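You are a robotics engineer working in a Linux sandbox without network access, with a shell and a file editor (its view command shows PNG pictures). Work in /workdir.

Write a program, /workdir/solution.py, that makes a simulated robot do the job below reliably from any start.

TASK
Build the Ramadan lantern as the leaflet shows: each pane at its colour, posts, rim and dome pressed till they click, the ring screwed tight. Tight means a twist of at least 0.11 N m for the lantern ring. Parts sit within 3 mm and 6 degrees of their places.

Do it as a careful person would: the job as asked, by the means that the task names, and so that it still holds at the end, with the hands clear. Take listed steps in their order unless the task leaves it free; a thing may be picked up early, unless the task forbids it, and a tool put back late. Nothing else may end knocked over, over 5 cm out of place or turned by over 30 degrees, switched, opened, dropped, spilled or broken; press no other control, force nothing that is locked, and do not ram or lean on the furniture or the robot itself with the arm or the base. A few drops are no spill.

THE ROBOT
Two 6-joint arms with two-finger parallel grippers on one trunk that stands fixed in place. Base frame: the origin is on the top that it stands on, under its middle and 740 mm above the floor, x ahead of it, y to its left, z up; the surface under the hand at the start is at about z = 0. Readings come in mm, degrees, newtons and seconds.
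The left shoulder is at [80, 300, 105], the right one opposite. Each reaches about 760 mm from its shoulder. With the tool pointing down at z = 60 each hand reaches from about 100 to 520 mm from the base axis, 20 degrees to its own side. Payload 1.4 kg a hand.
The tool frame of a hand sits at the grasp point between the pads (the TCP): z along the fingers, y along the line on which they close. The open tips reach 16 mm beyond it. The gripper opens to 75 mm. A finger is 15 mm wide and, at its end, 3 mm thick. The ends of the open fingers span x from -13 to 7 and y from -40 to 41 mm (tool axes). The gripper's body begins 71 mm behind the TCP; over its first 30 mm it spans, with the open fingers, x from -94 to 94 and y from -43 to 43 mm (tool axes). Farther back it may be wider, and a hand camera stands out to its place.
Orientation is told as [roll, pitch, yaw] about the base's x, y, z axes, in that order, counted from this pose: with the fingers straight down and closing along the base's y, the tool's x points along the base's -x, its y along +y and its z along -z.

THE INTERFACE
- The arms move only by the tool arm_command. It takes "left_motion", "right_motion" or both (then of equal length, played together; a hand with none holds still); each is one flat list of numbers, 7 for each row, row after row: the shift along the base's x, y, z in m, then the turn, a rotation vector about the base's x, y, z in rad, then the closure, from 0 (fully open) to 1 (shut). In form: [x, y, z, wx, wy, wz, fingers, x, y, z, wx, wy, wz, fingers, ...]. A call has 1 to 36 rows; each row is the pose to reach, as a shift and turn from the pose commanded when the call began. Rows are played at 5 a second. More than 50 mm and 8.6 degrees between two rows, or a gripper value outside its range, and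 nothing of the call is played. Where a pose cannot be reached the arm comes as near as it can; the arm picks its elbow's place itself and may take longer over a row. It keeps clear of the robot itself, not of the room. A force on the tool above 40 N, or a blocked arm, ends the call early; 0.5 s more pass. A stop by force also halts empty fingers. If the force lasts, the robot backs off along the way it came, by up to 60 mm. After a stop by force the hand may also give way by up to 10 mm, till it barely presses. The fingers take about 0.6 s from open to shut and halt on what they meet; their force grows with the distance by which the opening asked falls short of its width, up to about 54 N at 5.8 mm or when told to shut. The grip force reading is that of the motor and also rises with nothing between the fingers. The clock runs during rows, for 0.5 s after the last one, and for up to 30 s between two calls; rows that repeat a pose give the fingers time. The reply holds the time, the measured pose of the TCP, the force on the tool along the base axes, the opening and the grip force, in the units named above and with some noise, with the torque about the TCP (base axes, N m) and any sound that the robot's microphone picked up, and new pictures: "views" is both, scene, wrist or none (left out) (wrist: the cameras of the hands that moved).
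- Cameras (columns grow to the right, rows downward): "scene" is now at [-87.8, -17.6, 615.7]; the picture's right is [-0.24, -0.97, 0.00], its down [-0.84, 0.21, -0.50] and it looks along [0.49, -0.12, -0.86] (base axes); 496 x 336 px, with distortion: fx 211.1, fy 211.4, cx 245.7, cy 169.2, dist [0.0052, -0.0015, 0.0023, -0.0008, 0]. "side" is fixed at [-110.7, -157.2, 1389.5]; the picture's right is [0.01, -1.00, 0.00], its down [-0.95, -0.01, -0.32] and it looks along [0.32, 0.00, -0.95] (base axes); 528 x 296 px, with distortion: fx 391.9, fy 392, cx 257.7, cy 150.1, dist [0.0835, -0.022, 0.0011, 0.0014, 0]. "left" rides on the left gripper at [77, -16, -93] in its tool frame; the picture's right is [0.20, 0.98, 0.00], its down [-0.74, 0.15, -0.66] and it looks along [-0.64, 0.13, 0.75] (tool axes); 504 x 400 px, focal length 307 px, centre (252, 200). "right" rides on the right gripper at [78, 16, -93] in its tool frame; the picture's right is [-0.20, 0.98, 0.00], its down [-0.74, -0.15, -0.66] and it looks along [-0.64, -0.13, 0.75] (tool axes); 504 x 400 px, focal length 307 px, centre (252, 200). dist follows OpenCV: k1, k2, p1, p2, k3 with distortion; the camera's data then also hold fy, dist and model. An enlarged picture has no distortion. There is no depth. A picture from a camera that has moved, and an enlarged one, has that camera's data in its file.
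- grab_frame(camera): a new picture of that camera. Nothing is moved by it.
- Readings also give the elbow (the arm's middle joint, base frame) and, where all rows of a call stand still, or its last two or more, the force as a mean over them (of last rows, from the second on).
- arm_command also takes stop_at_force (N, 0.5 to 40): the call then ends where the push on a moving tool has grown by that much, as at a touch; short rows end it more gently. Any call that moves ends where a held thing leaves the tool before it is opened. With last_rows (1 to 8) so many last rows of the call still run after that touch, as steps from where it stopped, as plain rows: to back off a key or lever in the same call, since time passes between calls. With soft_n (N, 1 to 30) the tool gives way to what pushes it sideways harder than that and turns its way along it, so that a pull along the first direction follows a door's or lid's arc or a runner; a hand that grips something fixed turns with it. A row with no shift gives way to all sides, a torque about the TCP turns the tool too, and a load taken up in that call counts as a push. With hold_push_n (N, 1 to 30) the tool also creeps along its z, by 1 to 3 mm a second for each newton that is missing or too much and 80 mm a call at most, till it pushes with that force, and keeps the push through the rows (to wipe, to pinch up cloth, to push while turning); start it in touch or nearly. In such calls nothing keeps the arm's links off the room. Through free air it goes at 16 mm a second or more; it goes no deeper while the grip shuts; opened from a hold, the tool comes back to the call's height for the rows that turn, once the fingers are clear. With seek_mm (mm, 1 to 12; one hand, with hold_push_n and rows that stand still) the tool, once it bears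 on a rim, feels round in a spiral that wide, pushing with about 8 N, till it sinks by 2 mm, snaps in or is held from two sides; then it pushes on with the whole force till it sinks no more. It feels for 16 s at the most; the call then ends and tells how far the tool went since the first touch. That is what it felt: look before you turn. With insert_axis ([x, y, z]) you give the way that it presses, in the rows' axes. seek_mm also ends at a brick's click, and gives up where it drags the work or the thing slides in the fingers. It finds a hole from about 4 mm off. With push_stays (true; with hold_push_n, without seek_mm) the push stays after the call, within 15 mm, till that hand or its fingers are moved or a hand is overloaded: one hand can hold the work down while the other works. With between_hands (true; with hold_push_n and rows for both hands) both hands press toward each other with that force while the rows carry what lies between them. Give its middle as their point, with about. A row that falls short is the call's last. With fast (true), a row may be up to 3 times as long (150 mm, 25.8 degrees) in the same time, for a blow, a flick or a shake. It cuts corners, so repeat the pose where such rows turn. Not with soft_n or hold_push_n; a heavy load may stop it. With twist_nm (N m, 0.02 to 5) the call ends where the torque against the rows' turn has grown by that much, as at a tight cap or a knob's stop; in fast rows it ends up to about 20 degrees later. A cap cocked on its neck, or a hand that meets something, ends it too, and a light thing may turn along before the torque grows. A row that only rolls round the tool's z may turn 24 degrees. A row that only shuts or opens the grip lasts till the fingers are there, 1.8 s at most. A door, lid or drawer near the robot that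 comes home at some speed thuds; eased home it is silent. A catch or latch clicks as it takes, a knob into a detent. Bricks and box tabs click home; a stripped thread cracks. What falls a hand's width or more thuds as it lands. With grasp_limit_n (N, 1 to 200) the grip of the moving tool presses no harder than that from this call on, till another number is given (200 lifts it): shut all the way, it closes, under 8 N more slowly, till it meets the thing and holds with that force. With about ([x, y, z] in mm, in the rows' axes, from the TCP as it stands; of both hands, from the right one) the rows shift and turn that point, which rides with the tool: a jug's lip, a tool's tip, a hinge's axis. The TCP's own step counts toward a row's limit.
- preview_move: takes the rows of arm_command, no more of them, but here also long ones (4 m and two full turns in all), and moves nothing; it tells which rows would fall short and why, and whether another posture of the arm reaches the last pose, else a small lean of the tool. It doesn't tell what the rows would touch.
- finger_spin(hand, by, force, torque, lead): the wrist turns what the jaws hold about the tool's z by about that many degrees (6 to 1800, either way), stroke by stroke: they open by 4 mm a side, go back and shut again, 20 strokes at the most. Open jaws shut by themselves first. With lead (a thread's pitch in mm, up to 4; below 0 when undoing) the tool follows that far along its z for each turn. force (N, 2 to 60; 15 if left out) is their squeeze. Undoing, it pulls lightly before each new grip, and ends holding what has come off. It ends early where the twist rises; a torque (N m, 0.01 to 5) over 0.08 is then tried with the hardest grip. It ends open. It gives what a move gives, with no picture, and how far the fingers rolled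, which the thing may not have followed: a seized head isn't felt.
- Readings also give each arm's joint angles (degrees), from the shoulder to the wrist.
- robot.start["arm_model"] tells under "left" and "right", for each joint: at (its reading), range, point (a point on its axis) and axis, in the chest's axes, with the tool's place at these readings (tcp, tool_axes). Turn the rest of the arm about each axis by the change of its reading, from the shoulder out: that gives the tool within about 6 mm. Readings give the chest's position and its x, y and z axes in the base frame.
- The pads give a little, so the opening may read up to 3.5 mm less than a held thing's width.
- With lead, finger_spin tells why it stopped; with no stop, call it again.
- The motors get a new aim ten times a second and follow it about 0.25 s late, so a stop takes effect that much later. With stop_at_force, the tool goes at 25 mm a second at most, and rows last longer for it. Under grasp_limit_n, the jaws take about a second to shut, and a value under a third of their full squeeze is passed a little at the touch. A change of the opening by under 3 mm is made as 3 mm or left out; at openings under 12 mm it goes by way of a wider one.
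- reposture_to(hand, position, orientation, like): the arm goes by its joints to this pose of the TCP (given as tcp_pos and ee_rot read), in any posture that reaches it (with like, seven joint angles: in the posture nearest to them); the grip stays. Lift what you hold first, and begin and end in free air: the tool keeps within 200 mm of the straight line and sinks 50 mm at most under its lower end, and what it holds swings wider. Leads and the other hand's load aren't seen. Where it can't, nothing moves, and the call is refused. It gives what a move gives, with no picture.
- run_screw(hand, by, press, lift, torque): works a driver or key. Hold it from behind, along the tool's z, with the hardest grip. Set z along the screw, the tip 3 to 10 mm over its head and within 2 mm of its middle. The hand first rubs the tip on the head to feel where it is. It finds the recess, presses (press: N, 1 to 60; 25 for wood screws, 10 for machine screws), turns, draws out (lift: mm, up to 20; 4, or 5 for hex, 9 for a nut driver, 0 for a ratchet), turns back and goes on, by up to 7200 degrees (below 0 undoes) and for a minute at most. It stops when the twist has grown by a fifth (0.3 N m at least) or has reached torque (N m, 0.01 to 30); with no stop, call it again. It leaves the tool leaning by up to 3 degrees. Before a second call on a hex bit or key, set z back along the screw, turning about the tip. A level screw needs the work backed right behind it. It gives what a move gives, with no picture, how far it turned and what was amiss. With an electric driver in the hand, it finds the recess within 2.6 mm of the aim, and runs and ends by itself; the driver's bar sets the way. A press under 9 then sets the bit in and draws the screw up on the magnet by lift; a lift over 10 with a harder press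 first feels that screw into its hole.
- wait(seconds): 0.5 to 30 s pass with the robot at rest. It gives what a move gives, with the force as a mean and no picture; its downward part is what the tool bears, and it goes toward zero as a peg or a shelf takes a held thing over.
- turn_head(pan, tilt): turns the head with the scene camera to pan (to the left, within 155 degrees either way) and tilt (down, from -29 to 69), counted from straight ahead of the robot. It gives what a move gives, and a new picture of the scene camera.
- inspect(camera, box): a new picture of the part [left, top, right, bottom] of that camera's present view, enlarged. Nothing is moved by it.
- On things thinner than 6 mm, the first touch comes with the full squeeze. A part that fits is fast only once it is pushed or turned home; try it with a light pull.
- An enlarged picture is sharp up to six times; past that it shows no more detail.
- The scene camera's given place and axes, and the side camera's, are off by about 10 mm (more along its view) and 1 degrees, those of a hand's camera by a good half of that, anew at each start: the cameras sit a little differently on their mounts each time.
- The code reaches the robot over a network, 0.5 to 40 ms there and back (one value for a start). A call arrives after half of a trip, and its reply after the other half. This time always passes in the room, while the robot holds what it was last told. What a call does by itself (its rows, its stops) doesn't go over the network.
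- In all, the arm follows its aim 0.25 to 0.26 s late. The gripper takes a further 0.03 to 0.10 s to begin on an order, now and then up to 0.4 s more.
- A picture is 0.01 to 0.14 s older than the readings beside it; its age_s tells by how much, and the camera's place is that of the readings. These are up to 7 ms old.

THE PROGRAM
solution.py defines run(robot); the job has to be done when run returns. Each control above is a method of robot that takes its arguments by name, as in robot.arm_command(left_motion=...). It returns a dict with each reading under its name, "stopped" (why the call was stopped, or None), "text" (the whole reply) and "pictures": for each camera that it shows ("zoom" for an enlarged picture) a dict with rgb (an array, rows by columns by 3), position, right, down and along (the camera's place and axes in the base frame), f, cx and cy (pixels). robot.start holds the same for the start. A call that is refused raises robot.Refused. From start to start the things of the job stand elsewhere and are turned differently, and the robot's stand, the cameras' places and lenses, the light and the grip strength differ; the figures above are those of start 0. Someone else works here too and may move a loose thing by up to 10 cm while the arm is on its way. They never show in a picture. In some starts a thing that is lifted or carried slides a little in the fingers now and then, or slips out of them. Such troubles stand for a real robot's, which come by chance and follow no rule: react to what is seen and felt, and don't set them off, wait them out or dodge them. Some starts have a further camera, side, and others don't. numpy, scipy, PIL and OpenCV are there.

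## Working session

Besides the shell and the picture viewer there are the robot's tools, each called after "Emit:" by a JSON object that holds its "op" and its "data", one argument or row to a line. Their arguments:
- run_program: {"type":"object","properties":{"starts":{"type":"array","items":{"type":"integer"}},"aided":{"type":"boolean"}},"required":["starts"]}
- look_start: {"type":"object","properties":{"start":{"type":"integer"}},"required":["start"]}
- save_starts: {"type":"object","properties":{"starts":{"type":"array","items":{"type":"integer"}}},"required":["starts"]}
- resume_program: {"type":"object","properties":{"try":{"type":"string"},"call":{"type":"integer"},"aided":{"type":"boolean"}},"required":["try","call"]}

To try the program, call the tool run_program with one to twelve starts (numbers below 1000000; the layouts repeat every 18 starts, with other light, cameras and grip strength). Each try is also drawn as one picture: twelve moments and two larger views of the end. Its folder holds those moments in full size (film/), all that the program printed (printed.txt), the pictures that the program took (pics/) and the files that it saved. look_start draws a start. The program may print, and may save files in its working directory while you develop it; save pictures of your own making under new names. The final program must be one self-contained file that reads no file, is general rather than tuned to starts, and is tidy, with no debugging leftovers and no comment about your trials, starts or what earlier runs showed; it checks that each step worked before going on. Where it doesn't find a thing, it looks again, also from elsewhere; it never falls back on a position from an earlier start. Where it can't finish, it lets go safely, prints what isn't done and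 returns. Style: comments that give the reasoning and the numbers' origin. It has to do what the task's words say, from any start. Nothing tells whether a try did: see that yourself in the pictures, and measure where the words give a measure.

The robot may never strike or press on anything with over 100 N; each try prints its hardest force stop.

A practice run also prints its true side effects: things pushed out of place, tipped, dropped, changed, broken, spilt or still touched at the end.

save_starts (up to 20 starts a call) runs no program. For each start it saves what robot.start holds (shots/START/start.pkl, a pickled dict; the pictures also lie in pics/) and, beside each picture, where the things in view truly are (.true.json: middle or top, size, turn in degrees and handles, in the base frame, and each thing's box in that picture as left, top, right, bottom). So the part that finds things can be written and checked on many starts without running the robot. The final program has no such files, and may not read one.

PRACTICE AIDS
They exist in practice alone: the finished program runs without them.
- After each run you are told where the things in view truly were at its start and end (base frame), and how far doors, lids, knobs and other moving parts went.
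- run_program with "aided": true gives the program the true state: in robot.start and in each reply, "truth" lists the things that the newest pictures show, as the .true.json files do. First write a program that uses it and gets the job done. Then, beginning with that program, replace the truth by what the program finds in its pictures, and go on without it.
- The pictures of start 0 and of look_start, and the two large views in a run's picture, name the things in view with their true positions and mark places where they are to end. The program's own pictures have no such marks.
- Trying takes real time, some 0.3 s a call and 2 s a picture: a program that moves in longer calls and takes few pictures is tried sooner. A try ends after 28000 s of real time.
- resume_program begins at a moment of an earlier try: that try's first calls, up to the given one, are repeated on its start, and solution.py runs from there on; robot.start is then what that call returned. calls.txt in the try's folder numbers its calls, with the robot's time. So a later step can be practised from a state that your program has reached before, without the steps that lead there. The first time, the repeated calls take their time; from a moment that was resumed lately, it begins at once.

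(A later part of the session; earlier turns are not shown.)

```bash
cd /workdir && ls && wc -l dev/*.py && cat dev/arm.py
```

```text
__pycache__
b.sh
build.sh
dev
dev_039
dev_040
dev_041
dev_042
final.py
l.sh
old
pics
runs
shots
simruns
solution.py
start0
tmp
   190 dev/arm.py
    70 dev/body.py
   202 dev/cell.py
    93 dev/dbg.py
    32 dev/dv.py
   236 dev/find.py
   164 dev/geo.py
     9 dev/head.py
    65 dev/kin.py
    11 dev/main.py
    55 dev/makers.py
    74 dev/parts.py
   186 dev/room.py
   355 dev/see.py
   235 dev/sim.py
   407 dev/skills.py
   643 dev/steps.py
    29 dev/t1.py
    40 dev/t10.py
    47 dev/t11.py
    16 dev/t12.py
    20 dev/t13.py
    18 dev/t14.py
    10 dev/t15.py
    15 dev/t16.py
    29 dev/t17.py
    25 dev/t18.py
    30 dev/t19.py
    33 dev/t2.py
    16 dev/t20.py
    14 dev/t21.py
    27 dev/t22.py
    19 dev/t3.py
    44 dev/t4.py
    24 dev/t5.py
    11 dev/t6.py
    26 dev/t7.py
    13 dev/t8.py
    28 dev/t9.py
    24 dev/tcom.py
    52 dev/x0.py
    34 dev/x1.py
  3671 total
# ---------------------------------------------------------------- driving a soft arm
# Both figures were read off the arm: the stiffness from how far it trails under a known push, the
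# friction from how far a command has to reverse before a joint follows.

STIFFNESS = np.array([80.0, 80, 80, 10, 10, 10])        # N m per rad
FRICTION = np.array([0.3, 0.5, 0.55, 0.45, 0.42, 0.35])     # degrees
# What is wrong with an arm's readings, as first guess and spread: each joint's offset and play
# (degrees), its flex (degrees per N m), and the camera's seat (mm, degrees).
ERRORS = np.r_[[0.0] * 6, [0.13] * 6, [0, 0.07, 0.03, 0.4, 0.6, 0], [0.0] * 6]
SPREAD = np.r_[[1.5] * 3, [3.0] * 3, [0.08] * 6, [0.01, 0.04, 0.04, 0.2, 0.2, 0.2], [6.0] * 3, [1.0] * 3]
MASSES = ((1, 1.2, (0, 0, 170)), (2, 0.9, (-50, 0, 140)), (3, 0.45, (0, 0, 60)), (5, 0.9, (-35, 0, -110)))


def torques(hand, q, link, point, force):
    """The torque (N m) at each joint from a force (N) on a point of this link."""
    frames = links(hand, q)
    at = frames[link] @ np.r_[point, 1.0]
    return np.stack([np.sum(f[..., :3, axis] * np.cross(at[..., :3] - f[..., :3, 3], force), -1) * (j <= link)
                     for j, (f, axis) in enumerate(zip(frames[:5] + frames[4:5], (2, 1, 1, 1, 0, 2)))], -1) / 1000


def weight_torques(hand, q):
    return sum(torques(hand, q, link, point, -9.81 * mass * Z) for link, mass, point in MASSES)


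def misreading(errors, lag, load):
    """True minus read joint angles; lag (-1 to 1) tells to which side each joint's play is taken up."""
    return errors[:6] - errors[6:12] * lag + errors[12:18] * load


def camera_pose(pic):
    return pose(Rot.from_matrix(np.array([pic['right'], pic['down'], pic['along']]).T).as_matrix(), pic['position'])


class Arm:
    """One arm. All poses and joint angles that go in or come out are true ones, not readings."""

    def __init__(self, cell, hand):
        self.cell, self.hand, self.other = cell, hand, None
        self.errors, self.slack = ERRORS.copy(), 20.0
        self.lag, self.side, self.sag, self.free_sag = np.zeros((4, 6))
        self.closure, self.push, self.shoulder = 0.0, np.zeros(6), np.array([60, 300 * SIDE[hand], 0])
        self.held = self.grip = self.held_width = None      # what it holds, the pose of that in the tool, the opening
        self.manner = None      # the kind of grasp that it holds it with
        self.station = PARKED       # the posture in which it waits while the other arm works
        self.balked = np.zeros((0, 6))      # postures beyond which it would not go
        self.take(cell.robot.start)
        self.aim = fk(hand, self.q)
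        self.mount = inv(self.aim) @ camera_pose(cell.robot.start['pictures'][hand])

    def take(self, reply):
        roll, pitch, yaw = reply[self.hand + '_ee_rot']
        self.q = ik(self.hand, shifted(*reply[self.hand + '_tcp_pos']) @ rz(yaw) @ ry(pitch) @ rx(roll) @ DOWN)
        self.width = float(reply[self.hand + '_width'])
        self.force, self.torque = (np.array(reply.get(self.hand + key, np.zeros(3)), float)
                                   for key in ('_contact_force', '_ft_torque'))

    @property
    def joints(self):
        return self.q + misreading(self.errors, self.lag, weight_torques(self.hand, self.q) - self.push)

    @property
    def T(self):
        return fk(self.hand, self.joints)

    def camera(self, joints, errors=None):
        return fk(self.hand, joints) @ self.mount @ small((self.errors if errors is None else errors)[18:])

    def margin(self, joints):
        return margin(joints - self.errors[:6])

    def hold(self, thing, grip):
        self.held, self.grip, self.held_width = thing, grip, self.width

    def load(self):
        return np.c_[apply(self.grip, self.held.skin), np.zeros(len(self.held.skin))] if self.held else None

    def balls(self, joints):
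        centres, radii = arm_balls(self.hand, joints, self.width, self.load())
        return centres[0], radii + self.slack

    def torques(self, wrench, point=(0, 0, 0)):
        """The joint torques that put this force (N) and moment (N m), in base axes, on a point of the tool."""
        force, moment = np.asarray(wrench[:3], float), np.asarray(wrench[3:], float)
        moment = moment + np.cross(self.T[:3, :3] @ point, force) / 1000
        return np.r_[force / 1000, moment] @ jacobian(self.hand, self.joints)

    def wrench(self, point=(0, 0, 0)):
        """The force and moment that the joints' springs now put on a point of the tool, beyond their friction."""
        lead = ik(self.hand, self.aim) - self.q - self.sag - FRICTION * self.side
        return np.linalg.solve(np.array([self.torques(w, point) for w in np.eye(6)]).T, np.radians(lead) * STIFFNESS)

    def relax(self, rows=4, push=np.zeros(6)):
        """Take the push off, or down to this one, where the tool stands."""
        self.follow([self.joints] * rows, push=np.linspace(self.push, push, rows + 1)[1:], touching=True)

    def command(self, motion, **options):
        """Send rows to the arm. Returns None, or why they fell short."""
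        reply = self.cell.call('arm_command', **{self.hand + '_motion': motion}, **options)
        if reply['stopped'] or 'out of reach' in reply['text']:
            # The command has been cut back to somewhere unknown. The force reading tells how far it leads.
            lead = np.degrees(self.torques(-np.r_[self.force, self.torque]) / STIFFNESS) * (not reply['stopped'])
            self.aim, self.push = fk(self.hand, self.q + lead), np.zeros(6)
            return reply['stopped'] or 'out of reach'

    def follow(self, path, push=0.0, rest=2, touching=False, leeway=0.8, **options):
        """Play a path of postures, one to a row.

        The command runs ahead of each joint by its friction and by the sag that was last seen in free air.
        push holds joint torques to exert, for all rows or for each: it is asked for as a lead on the springs."""
        path = np.atleast_2d(path)
        push = np.broadcast_to(push, path.shape)
        sides = [self.side]
        for step in np.diff(np.vstack([self.joints, path]), axis=0):
            sides.append(np.clip(sides[-1] + step / 0.08, -1, 1))
        sides = np.array(sides[1:])
        reads = path - misreading(self.errors, sides, weight_torques(self.hand, path) - push)
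        orders = reads + FRICTION * sides + self.sag + np.degrees(push / STIFFNESS)
        orders = np.clip(orders, LIMITS[:, 0] + 0.5, LIMITS[:, 1] - 0.5)
        rows = [ik(self.hand, self.aim)]
        for order in orders:
            parts = int(stride(self.hand, np.array([rows[-1], order]))[0] / 40) + 1
            rows += list(np.linspace(rows[-1], order, parts + 1)[1:])
        rows = fk(self.hand, np.array(rows[1:] + rows[-1:] * rest))
        before = self.q
        for batch in np.array_split(rows, math.ceil(len(rows) / 36)):
            motion = [float(x) for T in batch for x in
                      (*(T[:3, 3] - self.aim[:3, 3]) / 1000, *turn_between(self.aim, T), self.closure)]
            self.aim = batch[-1]
            why = self.command(motion, **options)
            if why:
                if why == 'out of reach' or 'blocked' in why and not touching:
                    self.balked = np.vstack([self.balked, self.joints])
                raise Stopped('the %s arm fell short: %s' % (self.hand, why))
        # The motors went along the plan, bent so that it ends where they were read; the play trails them.
        went = reads + (self.q - reads[-1]) * np.linspace(0, 1, len(reads) + 1)[1:, None]
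        for step in np.diff(np.vstack([before, went]), axis=0):
            self.lag = np.clip(self.lag + step / np.maximum(self.errors[6:12], 0.03), -1, 1)
        self.side, self.push = sides[-1], push[-1]
        if not touching:
            self.sag = np.clip(orders[-1] - self.q - FRICTION * self.side, self.free_sag - leeway, self.free_sag + leeway)

    def travel(self, goal, parking=False):
        """Go to a posture or pose by a free way, slowly where it is tight and at the way's corners."""
        goal = goal if goal.ndim == 1 else ik(self.hand, goal)
        if self.margin(goal) < 0:
            raise Trouble('the %s arm cannot reach its goal' % self.hand)
        if arms_apart(self, np.linspace(self.joints, goal, 8)[1:]).min() < 25 and not parking:
            self.other.park()
        way, path = route(self, goal), []
        for a, b in zip(way, way[1:]):
            postures, along = leg(self.hand, a, b, 6.0)
            speed = np.minimum(0.6 * clearance(self, postures), 0.7 * np.minimum(along, along[-1] - along))
            rows = np.r_[0, np.cumsum(np.diff(along) / np.clip(speed[1:] + 5, 6, 36))]
            share = np.interp(np.linspace(0, rows[-1], int(rows[-1]) + 2)[1:], rows, np.linspace(0, 1, len(rows)))
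            path += list(a + share[:, None] * (b - a))
        self.follow(path, leeway=3.0)
        # Any more than that much sag means that the robot has shifted its command.
        self.aim, self.free_sag = fk(self.hand, self.q + FRICTION * self.side + self.sag), self.sag

    def park(self):
        if np.abs(self.joints - self.station).max() > 6:
            self.travel(self.station, parking=True)

    def line(self, *goals, step=5.0, push=0.0, **options):
        """Move the tool straight from pose to pose, so many mm to a row, while the push changes evenly."""
        poses = [self.T]
        for goal in goals:
            start = poses[-1]
            shift, spin = goal[:3, 3] - start[:3, 3], turn_between(start, goal)
            n = int(max(norm(shift), 100 * norm(spin)) / step) + 1
            poses += [pose(turn(spin * k / n) @ start[:3, :3], start[:3, 3] + shift * k / n) for k in range(1, n + 1)]
        path = ik(self.hand, np.array(poses[1:]))
        if self.margin(path).min() < -2:
            raise Trouble('the %s arm cannot follow a straight line there' % self.hand)
        self.follow(path, np.linspace(self.push, np.broadcast_to(push, 6), len(path) + 1)[1:], **options)

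    def settle(self, goal, point=(0, 0, 0), within=0.8, tries=3):
        """Correct in free air until this point of the tool is where the goal pose has it."""
        for _ in range(tries):
            if norm(apply(self.T, point) - apply(goal, point)) < within:
                break
            self.line(goal)

    def fingers(self, opening):
        """Set the opening (mm; 0 is the full squeeze) while the arm's command stays as it is."""
        self.closure = float(np.clip(1 - opening / FULL_OPENING, 0, 1))
        self.command([0.0] * 6 + [self.closure])        # such a row waits for the fingers
```

```bash
cd /workdir && cat dev/cell.py
```

```text
# ---------------------------------------------------------------- the robot as a whole, and its calibration

MAST = [Piece(None, lathe([(45, 0), (45, 25)], 8), rough=True), Piece(None, block((-22, 22), (-22, 22), (0, 700)), rough=True)]


class Cell:
    """The robot, what it knows of the room, and the pictures by which it has measured its own errors."""

    def __init__(self, robot):
        self.robot, self.things = robot, [Thing('mast', MAST, shifted(-10), 5.0)]
        self.arms = {hand: Arm(self, hand) for hand in SIDE}
        self.left, self.right = self.arms.values()
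        self.left.other, self.right.other = self.right, self.left
        self.lens = dict(robot.start['pictures'])
        self.base = Thing('base', base_model(['glass'] * 6), turns=6)
        self.things.append(self.base)
        self.walls, self.racks, self.parts, self.site = [], [], [], None     # the site is where the base is to stand
        self.fitting = None     # the part that is being built in
        self.floor = 100.0      # until the table has been searched, the hands stay above anything on it
        self.head_error, self.sightings, self.marks = np.zeros(6), [], []

    def obstacles(self):
        return [t for t in self.things + self.walls if t.T is not None and t not in (self.left.held, self.right.held)]

    def nearest_arm(self, thing):
        return min(self.arms.values(), key=lambda arm: norm(thing.T[:3, 3] - arm.shoulder))

    def hand_with(self, thing):
        return next((arm for arm in self.arms.values() if arm.held is thing), None)

    def park(self):
        for arm in self.arms.values():
            arm.park()

    def parts_in(self, holder):
        return [t for t in self.things if t.holder is holder]

    def put(self, thing, T, sure=True):
        """Note where a thing is; what stands in it goes with it."""
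        thing.T, thing.anchor = T, T if sure else thing.anchor
        for part in self.parts_in(thing):
            part.T = None if T is None else T @ part.seat

    def set_in(self, part, holder, seat):
        part.holder, part.seat, part.T = holder, seat, holder.T @ seat

    def whole(self, thing):
        """The model of a thing with all that stands in it."""
        return thing.model + [q.placed(part.seat) for part in self.parts_in(thing) for q in part.model]

    def call(self, control, **arguments):
        try:
            reply = getattr(self.robot, control)(**arguments)
        except self.robot.Refused as refusal:
            raise Trouble('%s was refused: %s' % (control, refusal))
        for arm in self.arms.values() if 'left_tcp_pos' in reply else ():
            arm.take(reply)
            if arm.held:
                arm.held.T = arm.T @ arm.grip
        heard = str(reply.get('heard'))
        if self.fitting and ('snap' in heard or 'pop' in heard):        # a pop is a click coming undone
            self.fitting.clicked = heard.rfind('snap') > heard.rfind('pop')
        return reply

    def camera(self, name):
        if name == 'scene':
            return camera_pose(self.lens[name]) @ small(self.head_error)
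        return self.arms[name].camera(self.arms[name].joints)

    def look(self, name, points=None, border=8.0, box=None):
        """A picture from this camera, enlarged (up to six times) so that it just shows the points."""
        lens = self.lens[name]
        size = np.array(lens['rgb'].shape[1::-1])
        if points is not None:
            d = apply(inv(self.camera(name)), points)
            depth = np.maximum(d[:, 2:], 30.0)
            low = np.clip((lens['f'] * (d[:, :2] - border) / depth).min(0) + (lens['cx'], lens['cy']), 0, size)
            high = np.clip((lens['f'] * (d[:, :2] + border) / depth).max(0) + (lens['cx'], lens['cy']), 0, size)
            half = size * np.clip(((high - low) / size).max(), 1 / 6, 1) / 2
            middle = np.clip((low + high) / 2, half, size - half)
            box = np.r_[middle - half, middle + half]
        box = [int(round(x)) for x in ((0, 0, *size) if box is None else box)]
        pic = self.call('inspect', camera=name, box=box)['pictures']['zoom']
        if name != 'scene':     # the camera's place has more digits than the tool's reading
            arm = self.arms[name]
            arm.q = ik(name, camera_pose(pic) @ inv(arm.mount))
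            if arm.held:
                arm.held.T = arm.T @ arm.grip
        blockers = [b for a in self.arms.values()
                    for b in arm_blockers(a.hand, a.joints, a.width)[-1 if a.hand == name else 0:]]
        view = View(pic, self.camera(name), blockers)
        view.name = name
        view.readings = None if name == 'scene' else (arm.q, arm.lag, weight_torques(name, arm.q) - arm.push)
        return view

    def posed(self, name, readings, errors):
        """Where a camera was at these readings, if the robot has these errors."""
        if name == 'scene':
            return camera_pose(self.lens[name]) @ small(errors[name])
        q, lag, load = readings
        return self.arms[name].camera(q + misreading(errors[name], lag, load), errors[name])

    def sight(self, view, found, mark):
        """Keep a fitted pose for the calibration: that of a numbered flat thing, or (None) of the hand's own fingers."""
        floor = np.r_[[0.3] * 3, [0.001] * 3]
        weights = np.linalg.cholesky(np.linalg.inv(0.3 * found.cov + np.diag(floor ** 2))).T
        self.sightings.append((view.name, view.readings, inv(view.T) @ found.T, weights, mark))

    def calibrate(self):
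        """Find the errors of both arms and the head, and the marks' places, that agree best with all sightings."""
        def unpack(x):
            return {'left': x[:24], 'right': x[24:48], 'scene': x[48:54]}, x[54:].reshape(-1, 3)

        def misfit(x, sighting):
            errors, marks = unpack(x)
            name, readings, seen, weights, mark = sighting
            if mark is None:
                off = inv(self.arms[name].mount @ small(errors[name][18:]) @ seen)
            else:
                off = inv(self.posed(name, readings, errors) @ seen) @ shifted(*marks[mark][:2]) @ rz(marks[mark][2])
            return weights @ (sixes(off) * np.r_[1, 1, 1, np.radians([1, 1, 1])])

        x = np.r_[self.left.errors, self.right.errors, self.head_error, np.ravel(self.marks)]
        guess = np.r_[ERRORS, ERRORS, np.zeros(6), x[54:]]
        spread = np.r_[SPREAD, SPREAD, 8, 8, 15, 1, 1, 1, np.full(len(x) - 54, 1e3)]
        own = {'left': range(24), 'right': range(24, 48), 'scene': range(48, 54)}
        for _ in range(3):
            H, g = np.diag(spread ** -2.0), (guess - x) / spread ** 2
            for sighting in self.sightings:
                mark = sighting[-1]
                used = [*own[sighting[0]], *([] if mark is None else range(54 + 3 * mark, 57 + 3 * mark))]
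                r = misfit(x, sighting)
                J = np.array([misfit(x + 1e-3 * np.eye(len(x))[k], sighting) - r for k in used]).T / 1e-3
                trust = 1 / (1 + r @ r / 100) if len(self.sightings) > 8 else 1.0
                H[np.ix_(used, used)] += trust * J.T @ J
                g[used] -= trust * J.T @ r
            x = x + np.linalg.solve(H, g)
        errors, marks = unpack(x)
        self.left.errors, self.right.errors, self.head_error, self.marks = *errors.values(), list(marks)


def measure_fingers(cell, arm):
    """See where the open fingers are in the hand's own camera, which ties that camera to the fingertips."""
    view = cell.look(arm.hand, box=(126, 60, 378, 260))
    view.blockers = []
    model = hand_model(round(arm.width))
    found = fit([view], model, arm.T, 6, 0.5, search=16, reach=5)
    found = fit([view], model, found.T, 3, 0.5)
    if found.good(0.7):
        cell.sight(view, found, None)
    return found.good(0.7)


def sight_mark(cell, view, thing, guess, doubt):
    """Fit the newest mark's thing to a picture, and calibrate afresh with it. Tells whether it was seen."""
    blockers = others(cell, thing)
    found = fit([view], thing.model, guess, doubt, doubt / 7, doubt, blockers=blockers, reach=7)
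    found = fit([view], thing.model, found.T, 10, 3, blockers=blockers)
    if found.good(0.55, 60):
        cell.sight(view, found, len(cell.marks) - 1)
        cell.calibrate()
        cell.put(thing, shifted(*cell.marks[-1][:2]) @ rz(cell.marks[-1][2]))
    note('calib', view.name, thing.name, found.T, found.share, found.count, cell.marks[-1], view=view, items=[(thing.model, found.T)], blockers=blockers)
    return found.good(0.55, 60)


def calibrate_arm(cell, arm, thing, count):
    """Look at a thing from postures as unlike as possible, and learn the arm's errors as the views come in."""
    visited, seen, fresh, fingers = [arm.joints], 0, arm.slack > 0, False
    arm.closure = 0.0
    for _ in range(2 * count):
        choices = viewpoints(arm, apply(thing.T, thing.middle), (115 + thing.radius, 325 + thing.radius))
        if seen >= count or not len(choices):
            break
        unlike = cdist(choices, visited).min(1)
        visited.append(choices[np.argmax(unlike) if seen else np.argmin(np.abs(unlike - 30))])
        with contextlib.suppress(Trouble):
            arm.travel(visited[-1])
            fingers = fingers or not fresh or measure_fingers(cell, arm)
            doubt = 45.0 if fresh and seen < 3 else 20.0
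            seen += sight_mark(cell, cell.look(arm.hand, apply(thing.T, thing.points), doubt), thing, thing.T, doubt)
    if fresh and (seen < 3 or not fingers):
        raise Trouble('the %s hand cannot be calibrated' % arm.hand)
    arm.slack = 0.0


def calibrate(cell, thing, count):
    """Have all three cameras look at a thing that stands flat on the table, each hand's up to so many times."""
    cell.park()
    cell.marks.append(np.r_[thing.T[:2, 3], heading(thing.T[:, 0])])
    try:
        if sight_mark(cell, cell.look('scene', apply(thing.T, thing.points), 30), thing, thing.T, 20.0):
            for arm in cell.arms.values():
                calibrate_arm(cell, arm, thing, count)
        elif thing is cell.base:
            raise Trouble('the base is not where it was')
    except Trouble:
        # The thing may have been moved between two views, which would spoil the sums.
        cell.marks.pop()
        cell.sightings = [s for s in cell.sightings if s[-1] != len(cell.marks)]
        raise
    note('calibrated', cell.head_error, cell.left.errors[:6], cell.right.errors[:6])
```

```bash
cd /workdir && cat dev/skills.py
```

```text
# ---------------------------------------------------------------- taking a thing

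class Hold:
    """Ways to take a thing: tool poses on it, what each costs, the opening to come with and its width there.

    bear is how far below the grasp to aim where the fingertips are to rest on a shoulder of the part, and
    lead is the length of the straight way up to the grasp."""

    def __init__(self, poses, costs, opening, width, bear=0.0, lead=40.0):
        self.poses, self.costs = poses.reshape(-1, 4, 4), np.broadcast_to(costs, poses.shape[:-2]).ravel()
        self.opening, self.width, self.bear, self.lead = opening, width, bear, lead


def held_at(point, tilt, pad=(2, 0, 8)):
    """Tool poses that point along a part's x, tilted so far, and have this point of it on this spot of the pads."""
    return shifted(*point) @ ry(-np.asarray(tilt, float)) @ DOWN @ shifted(*-np.array(pad, float))


def on_axis(height, tilts, inset=4.0):
    """Grasps on a round part with the fingertips' low corners at about this height, and its axis so far in from them."""
    return held_at((0, 0, height + inset * np.tan(np.radians(tilts))), tilts, (7 - inset, 0, TIP))


def ease(arm, poses, opening, ignore):
    """How comfortably the empty arm takes each of these tool poses: joint range to spare plus room.

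    Other things being equal, the wrist is best left unrolled, and the arm away from where it has balked."""
    postures = ik(arm.hand, poses)
    spare = arm.margin(postures)
    score = np.full(spare.shape, -np.inf)
    if np.any(spare > 2):
        room = clearance(arm, postures[spare > 2], opening, ignore, loaded=False, alone=True, enough=12.0)
        score[spare > 2] = np.where(room > 0, np.minimum(spare[spare > 2], 14) + room, -np.inf)
    balks = np.sum(np.linalg.norm(postures[..., None, :] - arm.balked, axis=-1) < 15, -1)
    return score - 0.03 * np.abs(postures[..., 5]) - 10 * balks


def approach(T, distance):
    """The tool pose so far before a grasp: between straight up and straight back along the fingers."""
    away = np.asarray(Z - 0.6 * T[..., :3, 2])
    out = np.array(T)
    out[..., :3, 3] += distance * away / np.linalg.norm(away, axis=-1, keepdims=True)
    return out


def ease_at(arm, poses, opening, ignore, height=30.0):
    """The same for a whole visit to each of these grasps: coming up to it, and moving straight up or down there."""
    score = ease(arm, poses, opening, ignore)
    for others_too in (approach(poses, 40), shifted(z=height) @ poses):
        open_yet = np.isfinite(score)
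        score[open_yet] = np.minimum(score[open_yet], ease(arm, others_too[open_yet], opening, ignore))
    return score


Grasp = collections.namedtuple('Grasp', 'score arm hold tool pose', defaults=[None] * 4)


def choose_grasp(arms, part, holds, goals, hover):
    """The way to take a part with which both taking it and setting it down at one of the goals (if any) are easiest.

    It names the arm (None if no grasp will do), the hold, the tool's pose on the part and the part's pose, turned to suit."""
    best = Grasp(-np.inf)
    for arm, hold in itertools.product(arms, holds):
        score = ease_at(arm, (part.T @ part.alike)[:, None] @ hold.poses, hold.opening, [part]) - hold.costs
        usable = np.isfinite(score).any(0)
        if usable.any() and goals is not None:
            score[:, usable] += ease_at(arm, goals[:, None] @ hold.poses[usable], hold.opening, [part], hover).max(0)
        i, j = np.unravel_index(np.argmax(score), score.shape)
        if score[i, j] > best.score:
            best = Grasp(score[i, j], arm, hold, hold.poses[j], part.T @ part.alike[i])
    return best


def take(arm, part, hold, grasp, **doubt):
    """Come up to a part, looking at it on the way, and close on it."""
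    # A part in a holder is held to its place but may lean; on the table it is the other way round.
    doubt = {'shift': (4, 4, 2), 'tilt': (2, 2, 3)} if part.holder else doubt
    note('grasp', part.name, arm.hand, grasp, ik(arm.hand, part.T @ grasp))
    arm.closure = 1 - hold.opening / FULL_OPENING
    arm.travel(approach(part.T @ grasp, hold.lead))
    if not see(arm, part, search=14, **doubt):
        raise Trouble('the %s is not where it was' % part.name)
    part.maybe_upset = True
    arm.line(approach(part.T @ grasp, 14))
    see(arm, part, search=0, **doubt)
    if hold.bear:
        arm.settle(shifted(z=9) @ part.T @ grasp, (2, 0, TIP))
        arm.line(shifted(z=-hold.bear) @ part.T @ grasp, step=3, touching=True)
    else:
        arm.settle(part.T @ grasp, (2, 0, 8), 1.5, 2)
    off = sixes(inv(arm.T) @ part.T @ grasp)
    note('at grasp', off)
    arm.fingers(0)
    note('closed', arm.width, DBG['last'][arm.hand + '_gripper_force'])
    lean = math.degrees(math.asin(grasp[2, 1])) * part.round
    if not max(hold.width - 5.0, 1.0) < arm.width < hold.width + 2.5 + 0.3 * abs(lean):
        arm.fingers(hold.opening)
        arm.line(approach(arm.T, hold.lead))
        raise Trouble('the fingers missed the %s' % part.name)
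    part.taken_from = (part.holder, part.seat)
    part.holder, part.seat, part.clicked, arm.manner = None, None, False, hold
    # The pads have centred the part between them and turned it flat against them.
    arm.hold(part, small(off * [1, 0, 1, 0, 1, 0]) @ inv(grasp))
    if abs(lean) > 1 and arm.other.station is PARKED:
        see_lean(arm)


def see_lean(arm):
    """Lift a round part that was taken askew, and see how far the pads have turned it flat."""
    part = arm.held
    arm.line(shifted(z=8) @ arm.T)
    view, pads = arm.cell.look(arm.hand, apply(part.T, part.points), 22), arm.T @ shifted(2, 0, 8)
    flat = np.cross(part.T[:3, 2], unit(part.T[:3, 2] - pads[:3, 1] * (part.T[:3, 2] @ pads[:3, 1])))
    fits = [fit([view], part.model, pose(turn(share * flat), pads[:3, 3]) @ shifted(*-pads[:3, 3]) @ part.T,
                1.5, 2.5, 3, pads, others(arm.cell, part)) for share in (1.0, 0.66, 0.33, 0.0)]
    found = max(fits, key=lambda body: body.share * body.count)
    note('lean', [(round(b.share, 2), b.count) for b in fits], found.T, view=view, items=[(part.model, found.T)])
    part.T = found.T
    arm.hold(part, inv(arm.T) @ part.T)


def grab(cell, part, holds, goals, hover, arms=None):
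    """Take and lift a part so that it can be set down at one of the goals. Returns the arm, or None if no grasp will do."""
    if cell.hand_with(part):
        return cell.hand_with(part)
    arms, whole = arms or cell.arms.values(), part.holder or part
    choice = choose_grasp(arms, part, holds, goals, hover)
    if whole is part or whole.slack:
        if not look_over(choice.arm or cell.nearest_arm(part), whole):
            raise Trouble('the %s is not where it was' % whole.name)
        choice = choose_grasp(arms, part, holds, goals, hover)
    if choice.arm:
        part.T = choice.pose
        take(choice.arm, part, choice.hold, choice.tool)
        choice.arm.line(shifted(z=30) @ choice.arm.T)
        note('lifted', choice.arm.width)
    return choice.arm


def pass_on(giver, goals, hover):
    """Hold a part upright in the air, where the other hand takes it in the usual way. Returns that hand's arm."""
    def choice_at(posture):
        giver.station, giver.held, part.T = posture, None, fk(giver.hand, posture) @ giver.grip
        return choose_grasp([taker], part, [part.hold], goals, hover)

    part, taker, chance = giver.held, giver.other, np.random.default_rng(0)
    taker.park()
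    poses = shifted(*chance.uniform((170, -250, 90), (400, 250, 240), (2000, 3)).T) @ rz(chance.uniform(0, 360, 2000))
    postures = ik(giver.hand, poses @ inv(giver.grip))
    postures = postures[giver.margin(postures) > 12]
    postures = postures[clearance(giver, postures) > 20][:40] if len(postures) else postures
    try:
        best = max(postures, key=lambda posture: choice_at(posture).score, default=None)
        if best is None or not choice_at(best).arm:
            part.poor_giver = giver
            raise Trouble('the %s cannot be passed to the other hand' % part.name)
        giver.held = part
        giver.travel(best, parking=True)
        choice = choice_at(giver.joints)
        if not choice.arm:
            raise Trouble('the other hand cannot get at the %s' % part.name)
        part.T = choice.pose
        take(taker, part, choice.hold, choice.tool, shift=6, tilt=(3, 3, 3))
    finally:
        giver.station, giver.held = PARKED, None if taker.held else part
    giver.fingers(giver.width + 16)
    giver.line(giver.T @ shifted(z=-40))
    giver.park()
    return taker


def easiest(arm, goals, hover):
    """Of the poses that would all do for the held part, the one that the arm reaches best."""
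    score = ease_at(arm, goals @ inv(arm.grip), arm.width + 10, [arm.held], hover)
    if np.isinf(score).all():
        raise Trouble('the %s cannot be brought to its place as it is held' % arm.held.name)
    return np.argmax(score)


def let_go(arm, gap=14.0, away=35.0):
    """Open the fingers by so much and draw them away."""
    part, arm.held = arm.held, None
    arm.fingers(min(arm.width + gap, FULL_OPENING))
    arm.line(approach(arm.T, away))
    return part


# ---------------------------------------------------------------- bringing a part into the lantern

def lantern_body(cell, without=None):
    """The base with what is built into it. Panes and candle stand loosely, so nothing is measured by them."""
    model, parts = list(cell.base.model), [part for part in cell.parts_in(cell.base) if part is not without]
    for part in parts:
        for q in part.model:
            colour = 'gold' if q.colour == 'brass' else q.colour
            model.append(Piece(colour, q.points, q.normal, q.rough or colour in COLOURS + ('wax', 'white')).placed(part.seat))
    # Were each fit drawn to the last one, what the pictures leave open would drift from look to look.
    body = Body(model, level(cell.base.anchor), (3, 3, 2), (0.6, 0.6, 1.2), blockers=others(cell, cell.base, *parts))
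    return body.begin_at(cell.base.T)


def facing(camera, target):
    return angle(target - camera[:3, 3], camera[:3, :3] @ (0, -0.2, 1)) < 25


def watch(arm, target):
    """See to it that a second camera has this spot in view, past the lantern and across the holding hand's own view.

    That is the head's or the other hand's where they are, if they will do; else the other hand goes to a better place."""
    cell, other = arm.cell, arm.other
    choices = np.vstack([other.joints, other.joints, viewpoints(other, target, (190, 330), 1200, 80, (15, 75), False)])
    blockers = others(cell, arm.held) + arm_blockers(arm.hand, arm.joints, arm.width)
    spots, own = target + np.vstack([circle(7, 2, 6), circle(7, 18, 6)]), unit((target - cell.camera(arm.hand)[:3, 3])[:2])
    cameras = other.camera(choices)
    cameras[0] = cell.camera('scene')
    sight = target - cameras[:, :3, 3]
    sight /= np.linalg.norm(sight, axis=1, keepdims=True)
    score = np.abs(sight[:, 0] * own[1] - sight[:, 1] * own[0]) - np.abs(sight[:, 2] + 0.5) \
        - 0.003 * np.linalg.norm(choices - other.joints, axis=1) + 0.02 * arms_apart(other, choices, 40.0)
    score[:2] += 0.5, 0.3 if facing(cameras[1], target) else -9
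    shortlist = np.union1d(np.argsort(-score)[:60], [0, 1])
    shown = np.array([1 - hidden(T[:3, 3], spots, blockers).mean() for T in cameras[shortlist]])
    for best in shortlist[np.argsort(-score[shortlist] - 2.5 * shown)[:3]]:
        note('watch', best, len(choices), sight[best], score[best], shown[list(shortlist).index(best)])
        with contextlib.suppress(Trouble):
            return best < 2 or other.travel(choices[best], parking=True)


def measure(arm, part, search=0.0):
    """See the part and the lantern in the same pictures, so that no error of the arm comes between them.

    One camera tells little of a slide along its line of sight, so all three look. Returns the part's fit."""
    cell = arm.cell
    lantern = lantern_body(cell, part)
    around = apply(cell.base.T, np.vstack([q.points for q in lantern.model if not q.rough]))
    points = np.vstack([apply(part.T, part.points), around[around[:, 2] > part.T[2, 3] - 125]])
    near = cell.look(arm.hand, points, 8 + search)
    fit_together([(near, lantern, None)], 8)
    note('lantern', lantern.x[:3], np.degrees(lantern.x[3:]), lantern.share, lantern.count, np.trace(lantern.cov[:2, :2]))
    sure, views = lantern.good(0.3, 30), []
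    if sure:
        cell.put(cell.base, lantern.T, np.trace(lantern.cov[:2, :2]) < 1.0)
    for name in ['scene'] + [arm.other.hand] * facing(cell.camera(arm.other.hand), points.mean(0)):
        far, seen = cell.look(name, points, 8 + search), lantern_body(cell, part)
        fit_together([(far, seen, None)], 8)
        note('  far', name, seen.x[:3], seen.share, seen.count)
        if seen.good(0.5, 50):
            views.append((far, seen.T))
    if not sure and not views:
        note('  ', view=near, items=[(lantern.model, lantern.T, lantern.blockers)])
        raise Trouble('the lantern is not where it was')
    # A part that has slid in the fingers may also have swung about the pads, and the ring may have spun on its stud.
    tries, pads, loose = [], arm.T @ shifted(2, 0, 8), 2.0 if search else 1.0
    turns = [a for a in (3, 6, 9, 13, 18, 24, 31) if a <= 6 + 2 * search] if part is arm.held else (20, 40, 60, 80) * part.spins
    for swing in sorted([0, *turns, *np.negative(turns)], key=abs):
        lantern = lantern_body(cell, part)
        if part is arm.held:
            body = Body(part.model, pads @ ry(swing) @ inv(pads) @ part.T, loose * np.array([1.3, 0.4, 1.3]),
                        loose * np.array([0.5, 1.3, 0.5]), pads, others(cell, part))
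        else:
            body = Body(part.model, part.T @ rz(swing), (loose, loose, 3), (1.5, 1.5, 6), blockers=others(cell, part))
        sights = [(near, lantern, None), (near, body, None)]
        for far, seen in views:     # the other cameras' places are fitted too, as far as what they see tells them
            mount = Body(lantern.model, lantern.T, 4, 0.8).begin_at(lantern.T @ inv(seen) @ lantern.T)
            sights += [(far, lantern, mount), (far, body, mount)]
        fit_together(sights, search)
        tries.append((body.share * body.count * math.exp(-abs(swing) / (40 * loose) * (part is arm.held)), body, lantern))
        body.sights = sights  # DBG
        note('held', swing, body.x[:3], np.degrees(body.x[3:]), body.share, body.count, 'rel', inv(lantern.T) @ body.T)
        if body.good(0.78 if part is arm.held else 0.6):
            break
    _, body, lantern = max(tries, key=lambda entry: entry[0])
    views = [v for v, _, m in body.sights[2::2] if not v.place(m.motion @ v.T)]  # DBG
    cell.put(cell.base, lantern.T, False)
    for v in [near] + views: note('  ', view=v, items=[(part.model, body.T, others(cell, part)), (lantern.model, lantern.T, lantern.blockers)])
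    if body.good(0.3) and part is arm.held:
        part.T, arm.grip = body.T, inv(arm.T) @ body.T
    return body


def tool_for(arm, place):
    """The tool pose that has the held part at this pose on the base."""
    return arm.cell.base.T @ place @ inv(arm.grip)


def offset(arm, place):
    """Shift (mm) and turn (degrees) of the held part from this pose on the base."""
    return sixes(inv(arm.cell.base.T @ place) @ arm.T @ arm.grip)


def see_held(arm, search=0.0):
    """Measure how the held part lies over the lantern; where that is unclear, search farther for it."""
    if not measure(arm, arm.held, search).good(0.55) and not measure(arm, arm.held, search + 7).good(0.4):
        raise Trouble('the %s is not seen in the hand' % arm.held.name)


def bring(arm, place):
    """Carry the held part to this pose on the base, and see how it lies in the hand."""
    cell = arm.cell
    cell.put(cell.base, level(cell.base.anchor))
    arm.travel(tool_for(arm, place))
    watch(arm, apply(cell.base.T @ place, (0, 0, 0)))
    see_held(arm, 6)


def hover(arm, place, point=(0, 0, 0)):
    """Bring this point of the held part to where it is at this pose on the base, going by fresh pictures."""
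    arm.line(tool_for(arm, place))
    for _ in range(3):
        see_held(arm)
        miss = norm(apply(arm.held.T, point) - apply(arm.cell.base.T @ place, point))
        arm.settle(tool_for(arm, place), apply(arm.grip, point), tries=2)
        note('hover', miss, offset(arm, place))
        if miss < 3.0:
            break


# Where to try next (mm) when a part bears on the edge of its opening.
NUDGES = [(0, 0), (0, 0)] + [tuple(p[:2]) for p in circle(2.5, 0, 3)]


def pecks(arm, entry, point=(0, 0, 0), depth=4.5, likely=1.5):
    """Lower the held part into an opening, which it meets at the pose entry; where it bears, rub it round lightly.

    Yields each time that the part seems to have sunk in by likely mm, and goes on trying for as long as it is
    asked to. The pictures tell heights to about 3 mm only, so it is for the caller to find out."""
    def sunk():
        return (apply(arm.cell.base.T @ entry, point) - apply(arm.held.T, point))[2]

    for nudge in NUDGES:
        there = shifted(*nudge) @ entry
        hover(arm, shifted(z=3) @ there, point)
        for radius in (0, 1.6, 3.2):
            way = [*circle(radius, -depth, 8), (radius, 0, -depth)] * (radius > 0) + [(0, 0, -depth)]
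            arm.line(*[tool_for(arm, shifted(*p) @ there) for p in way], step=2, touching=True)
            note('rub' if radius else 'peck', radius or nudge, sunk(), offset(arm, entry), arm.force)
            if (reached := sunk()) > likely:
                yield
            if reached > likely + 2 or sunk() > depth + 1:
                break
        arm.line(shifted(z=max(4 + sunk(), 2)) @ arm.T, step=3, touching=True)
    raise Trouble('the %s finds no way into its place' % arm.held.name)


def downward(arm, force, point=(0, 0, 0)):
    """The joint torques that push this point of the held part, or of the empty tool, straight down with so many newtons."""
    return arm.torques(np.r_[-force * Z, 0, 0, 0], apply(arm.grip, point) if arm.held else point)


def press(arm, seat, forces, point=(0, 0, 0)):
    """Press the held part straight down at this point of it, harder and harder, until it clicks.

    With nothing under it the soft arm would dive by 2 to 4 mm for each newton. So the first push is light,
    and before a hard one the part has to be seen over its seat."""
    def seated():
        off = offset(arm, seat)
        return norm(off[:2]) < 5 and -4 < off[2] < 5.6

    for force in (4, *forces):
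        if force > 14 or force > 4 and not seated():        # the hand may have slid while the part has stayed
            measure(arm, arm.held)
        if force > 4 and not seated():
            break
        arm.line(shifted(z=-max(offset(arm, seat)[2], 0) - 1) @ arm.T, step=1, push=downward(arm, force, point), touching=True)
        note('press', force, arm.held.clicked, offset(arm, seat), arm.force, arm.width)
        if arm.held.clicked:
            break
    # Some push is left on, or the arm's spring-back might pull the part off again.
    arm.relax(push=downward(arm, 2.5 * (offset(arm, seat)[2] > -8), point))
    return arm.held.clicked


def lower(arm, seat, beyond):
    """Let a loosely fitting part down to its seat; the command goes so far beyond it. Tells whether it got there."""
    arm.line(tool_for(arm, shifted(z=-beyond) @ seat), step=2, touching=True)
    note('lowered', offset(arm, seat), arm.force)
    return offset(arm, seat)[2] < 5.5


def check_seat(arm, part, search=0.0):
    """See whether a part that is not held sits at the seat that it was brought to, and note that or where else it is.

    Tells whether it was seen."""
    cell, seat = arm.cell, part.seat
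    part.holder, part.T = None, cell.base.T @ seat
    found = measure(arm, part, search)
    off = sixes(inv(cell.base.T @ seat) @ found.T)
    note('LEFT', part.name, off, found.share, found.count)
    if found.good(0.3) and norm(off[:3] * (1, 1, 0.7)) < 4.5 and norm(off[3:5]) < 6 and (part.clicked or not part.clicks):
        cell.set_in(part, cell.base, seat @ rz(off[5] * part.spins))
    elif found.good(0.5):
        part.T = found.T
    return found.good(0.5) or part.holder is cell.base


def confirm(arm, part):
    check_seat(arm, part)
    if part.holder is None:
        fault = 'has not clicked' if part.clicks and not part.clicked else 'is not seen in its place'
        raise Trouble('the %s %s' % (part.name, fault))


def leave(arm, gap):
    """Let go of the part and see that it sits in its place."""
    confirm(arm, let_go(arm, gap))
```

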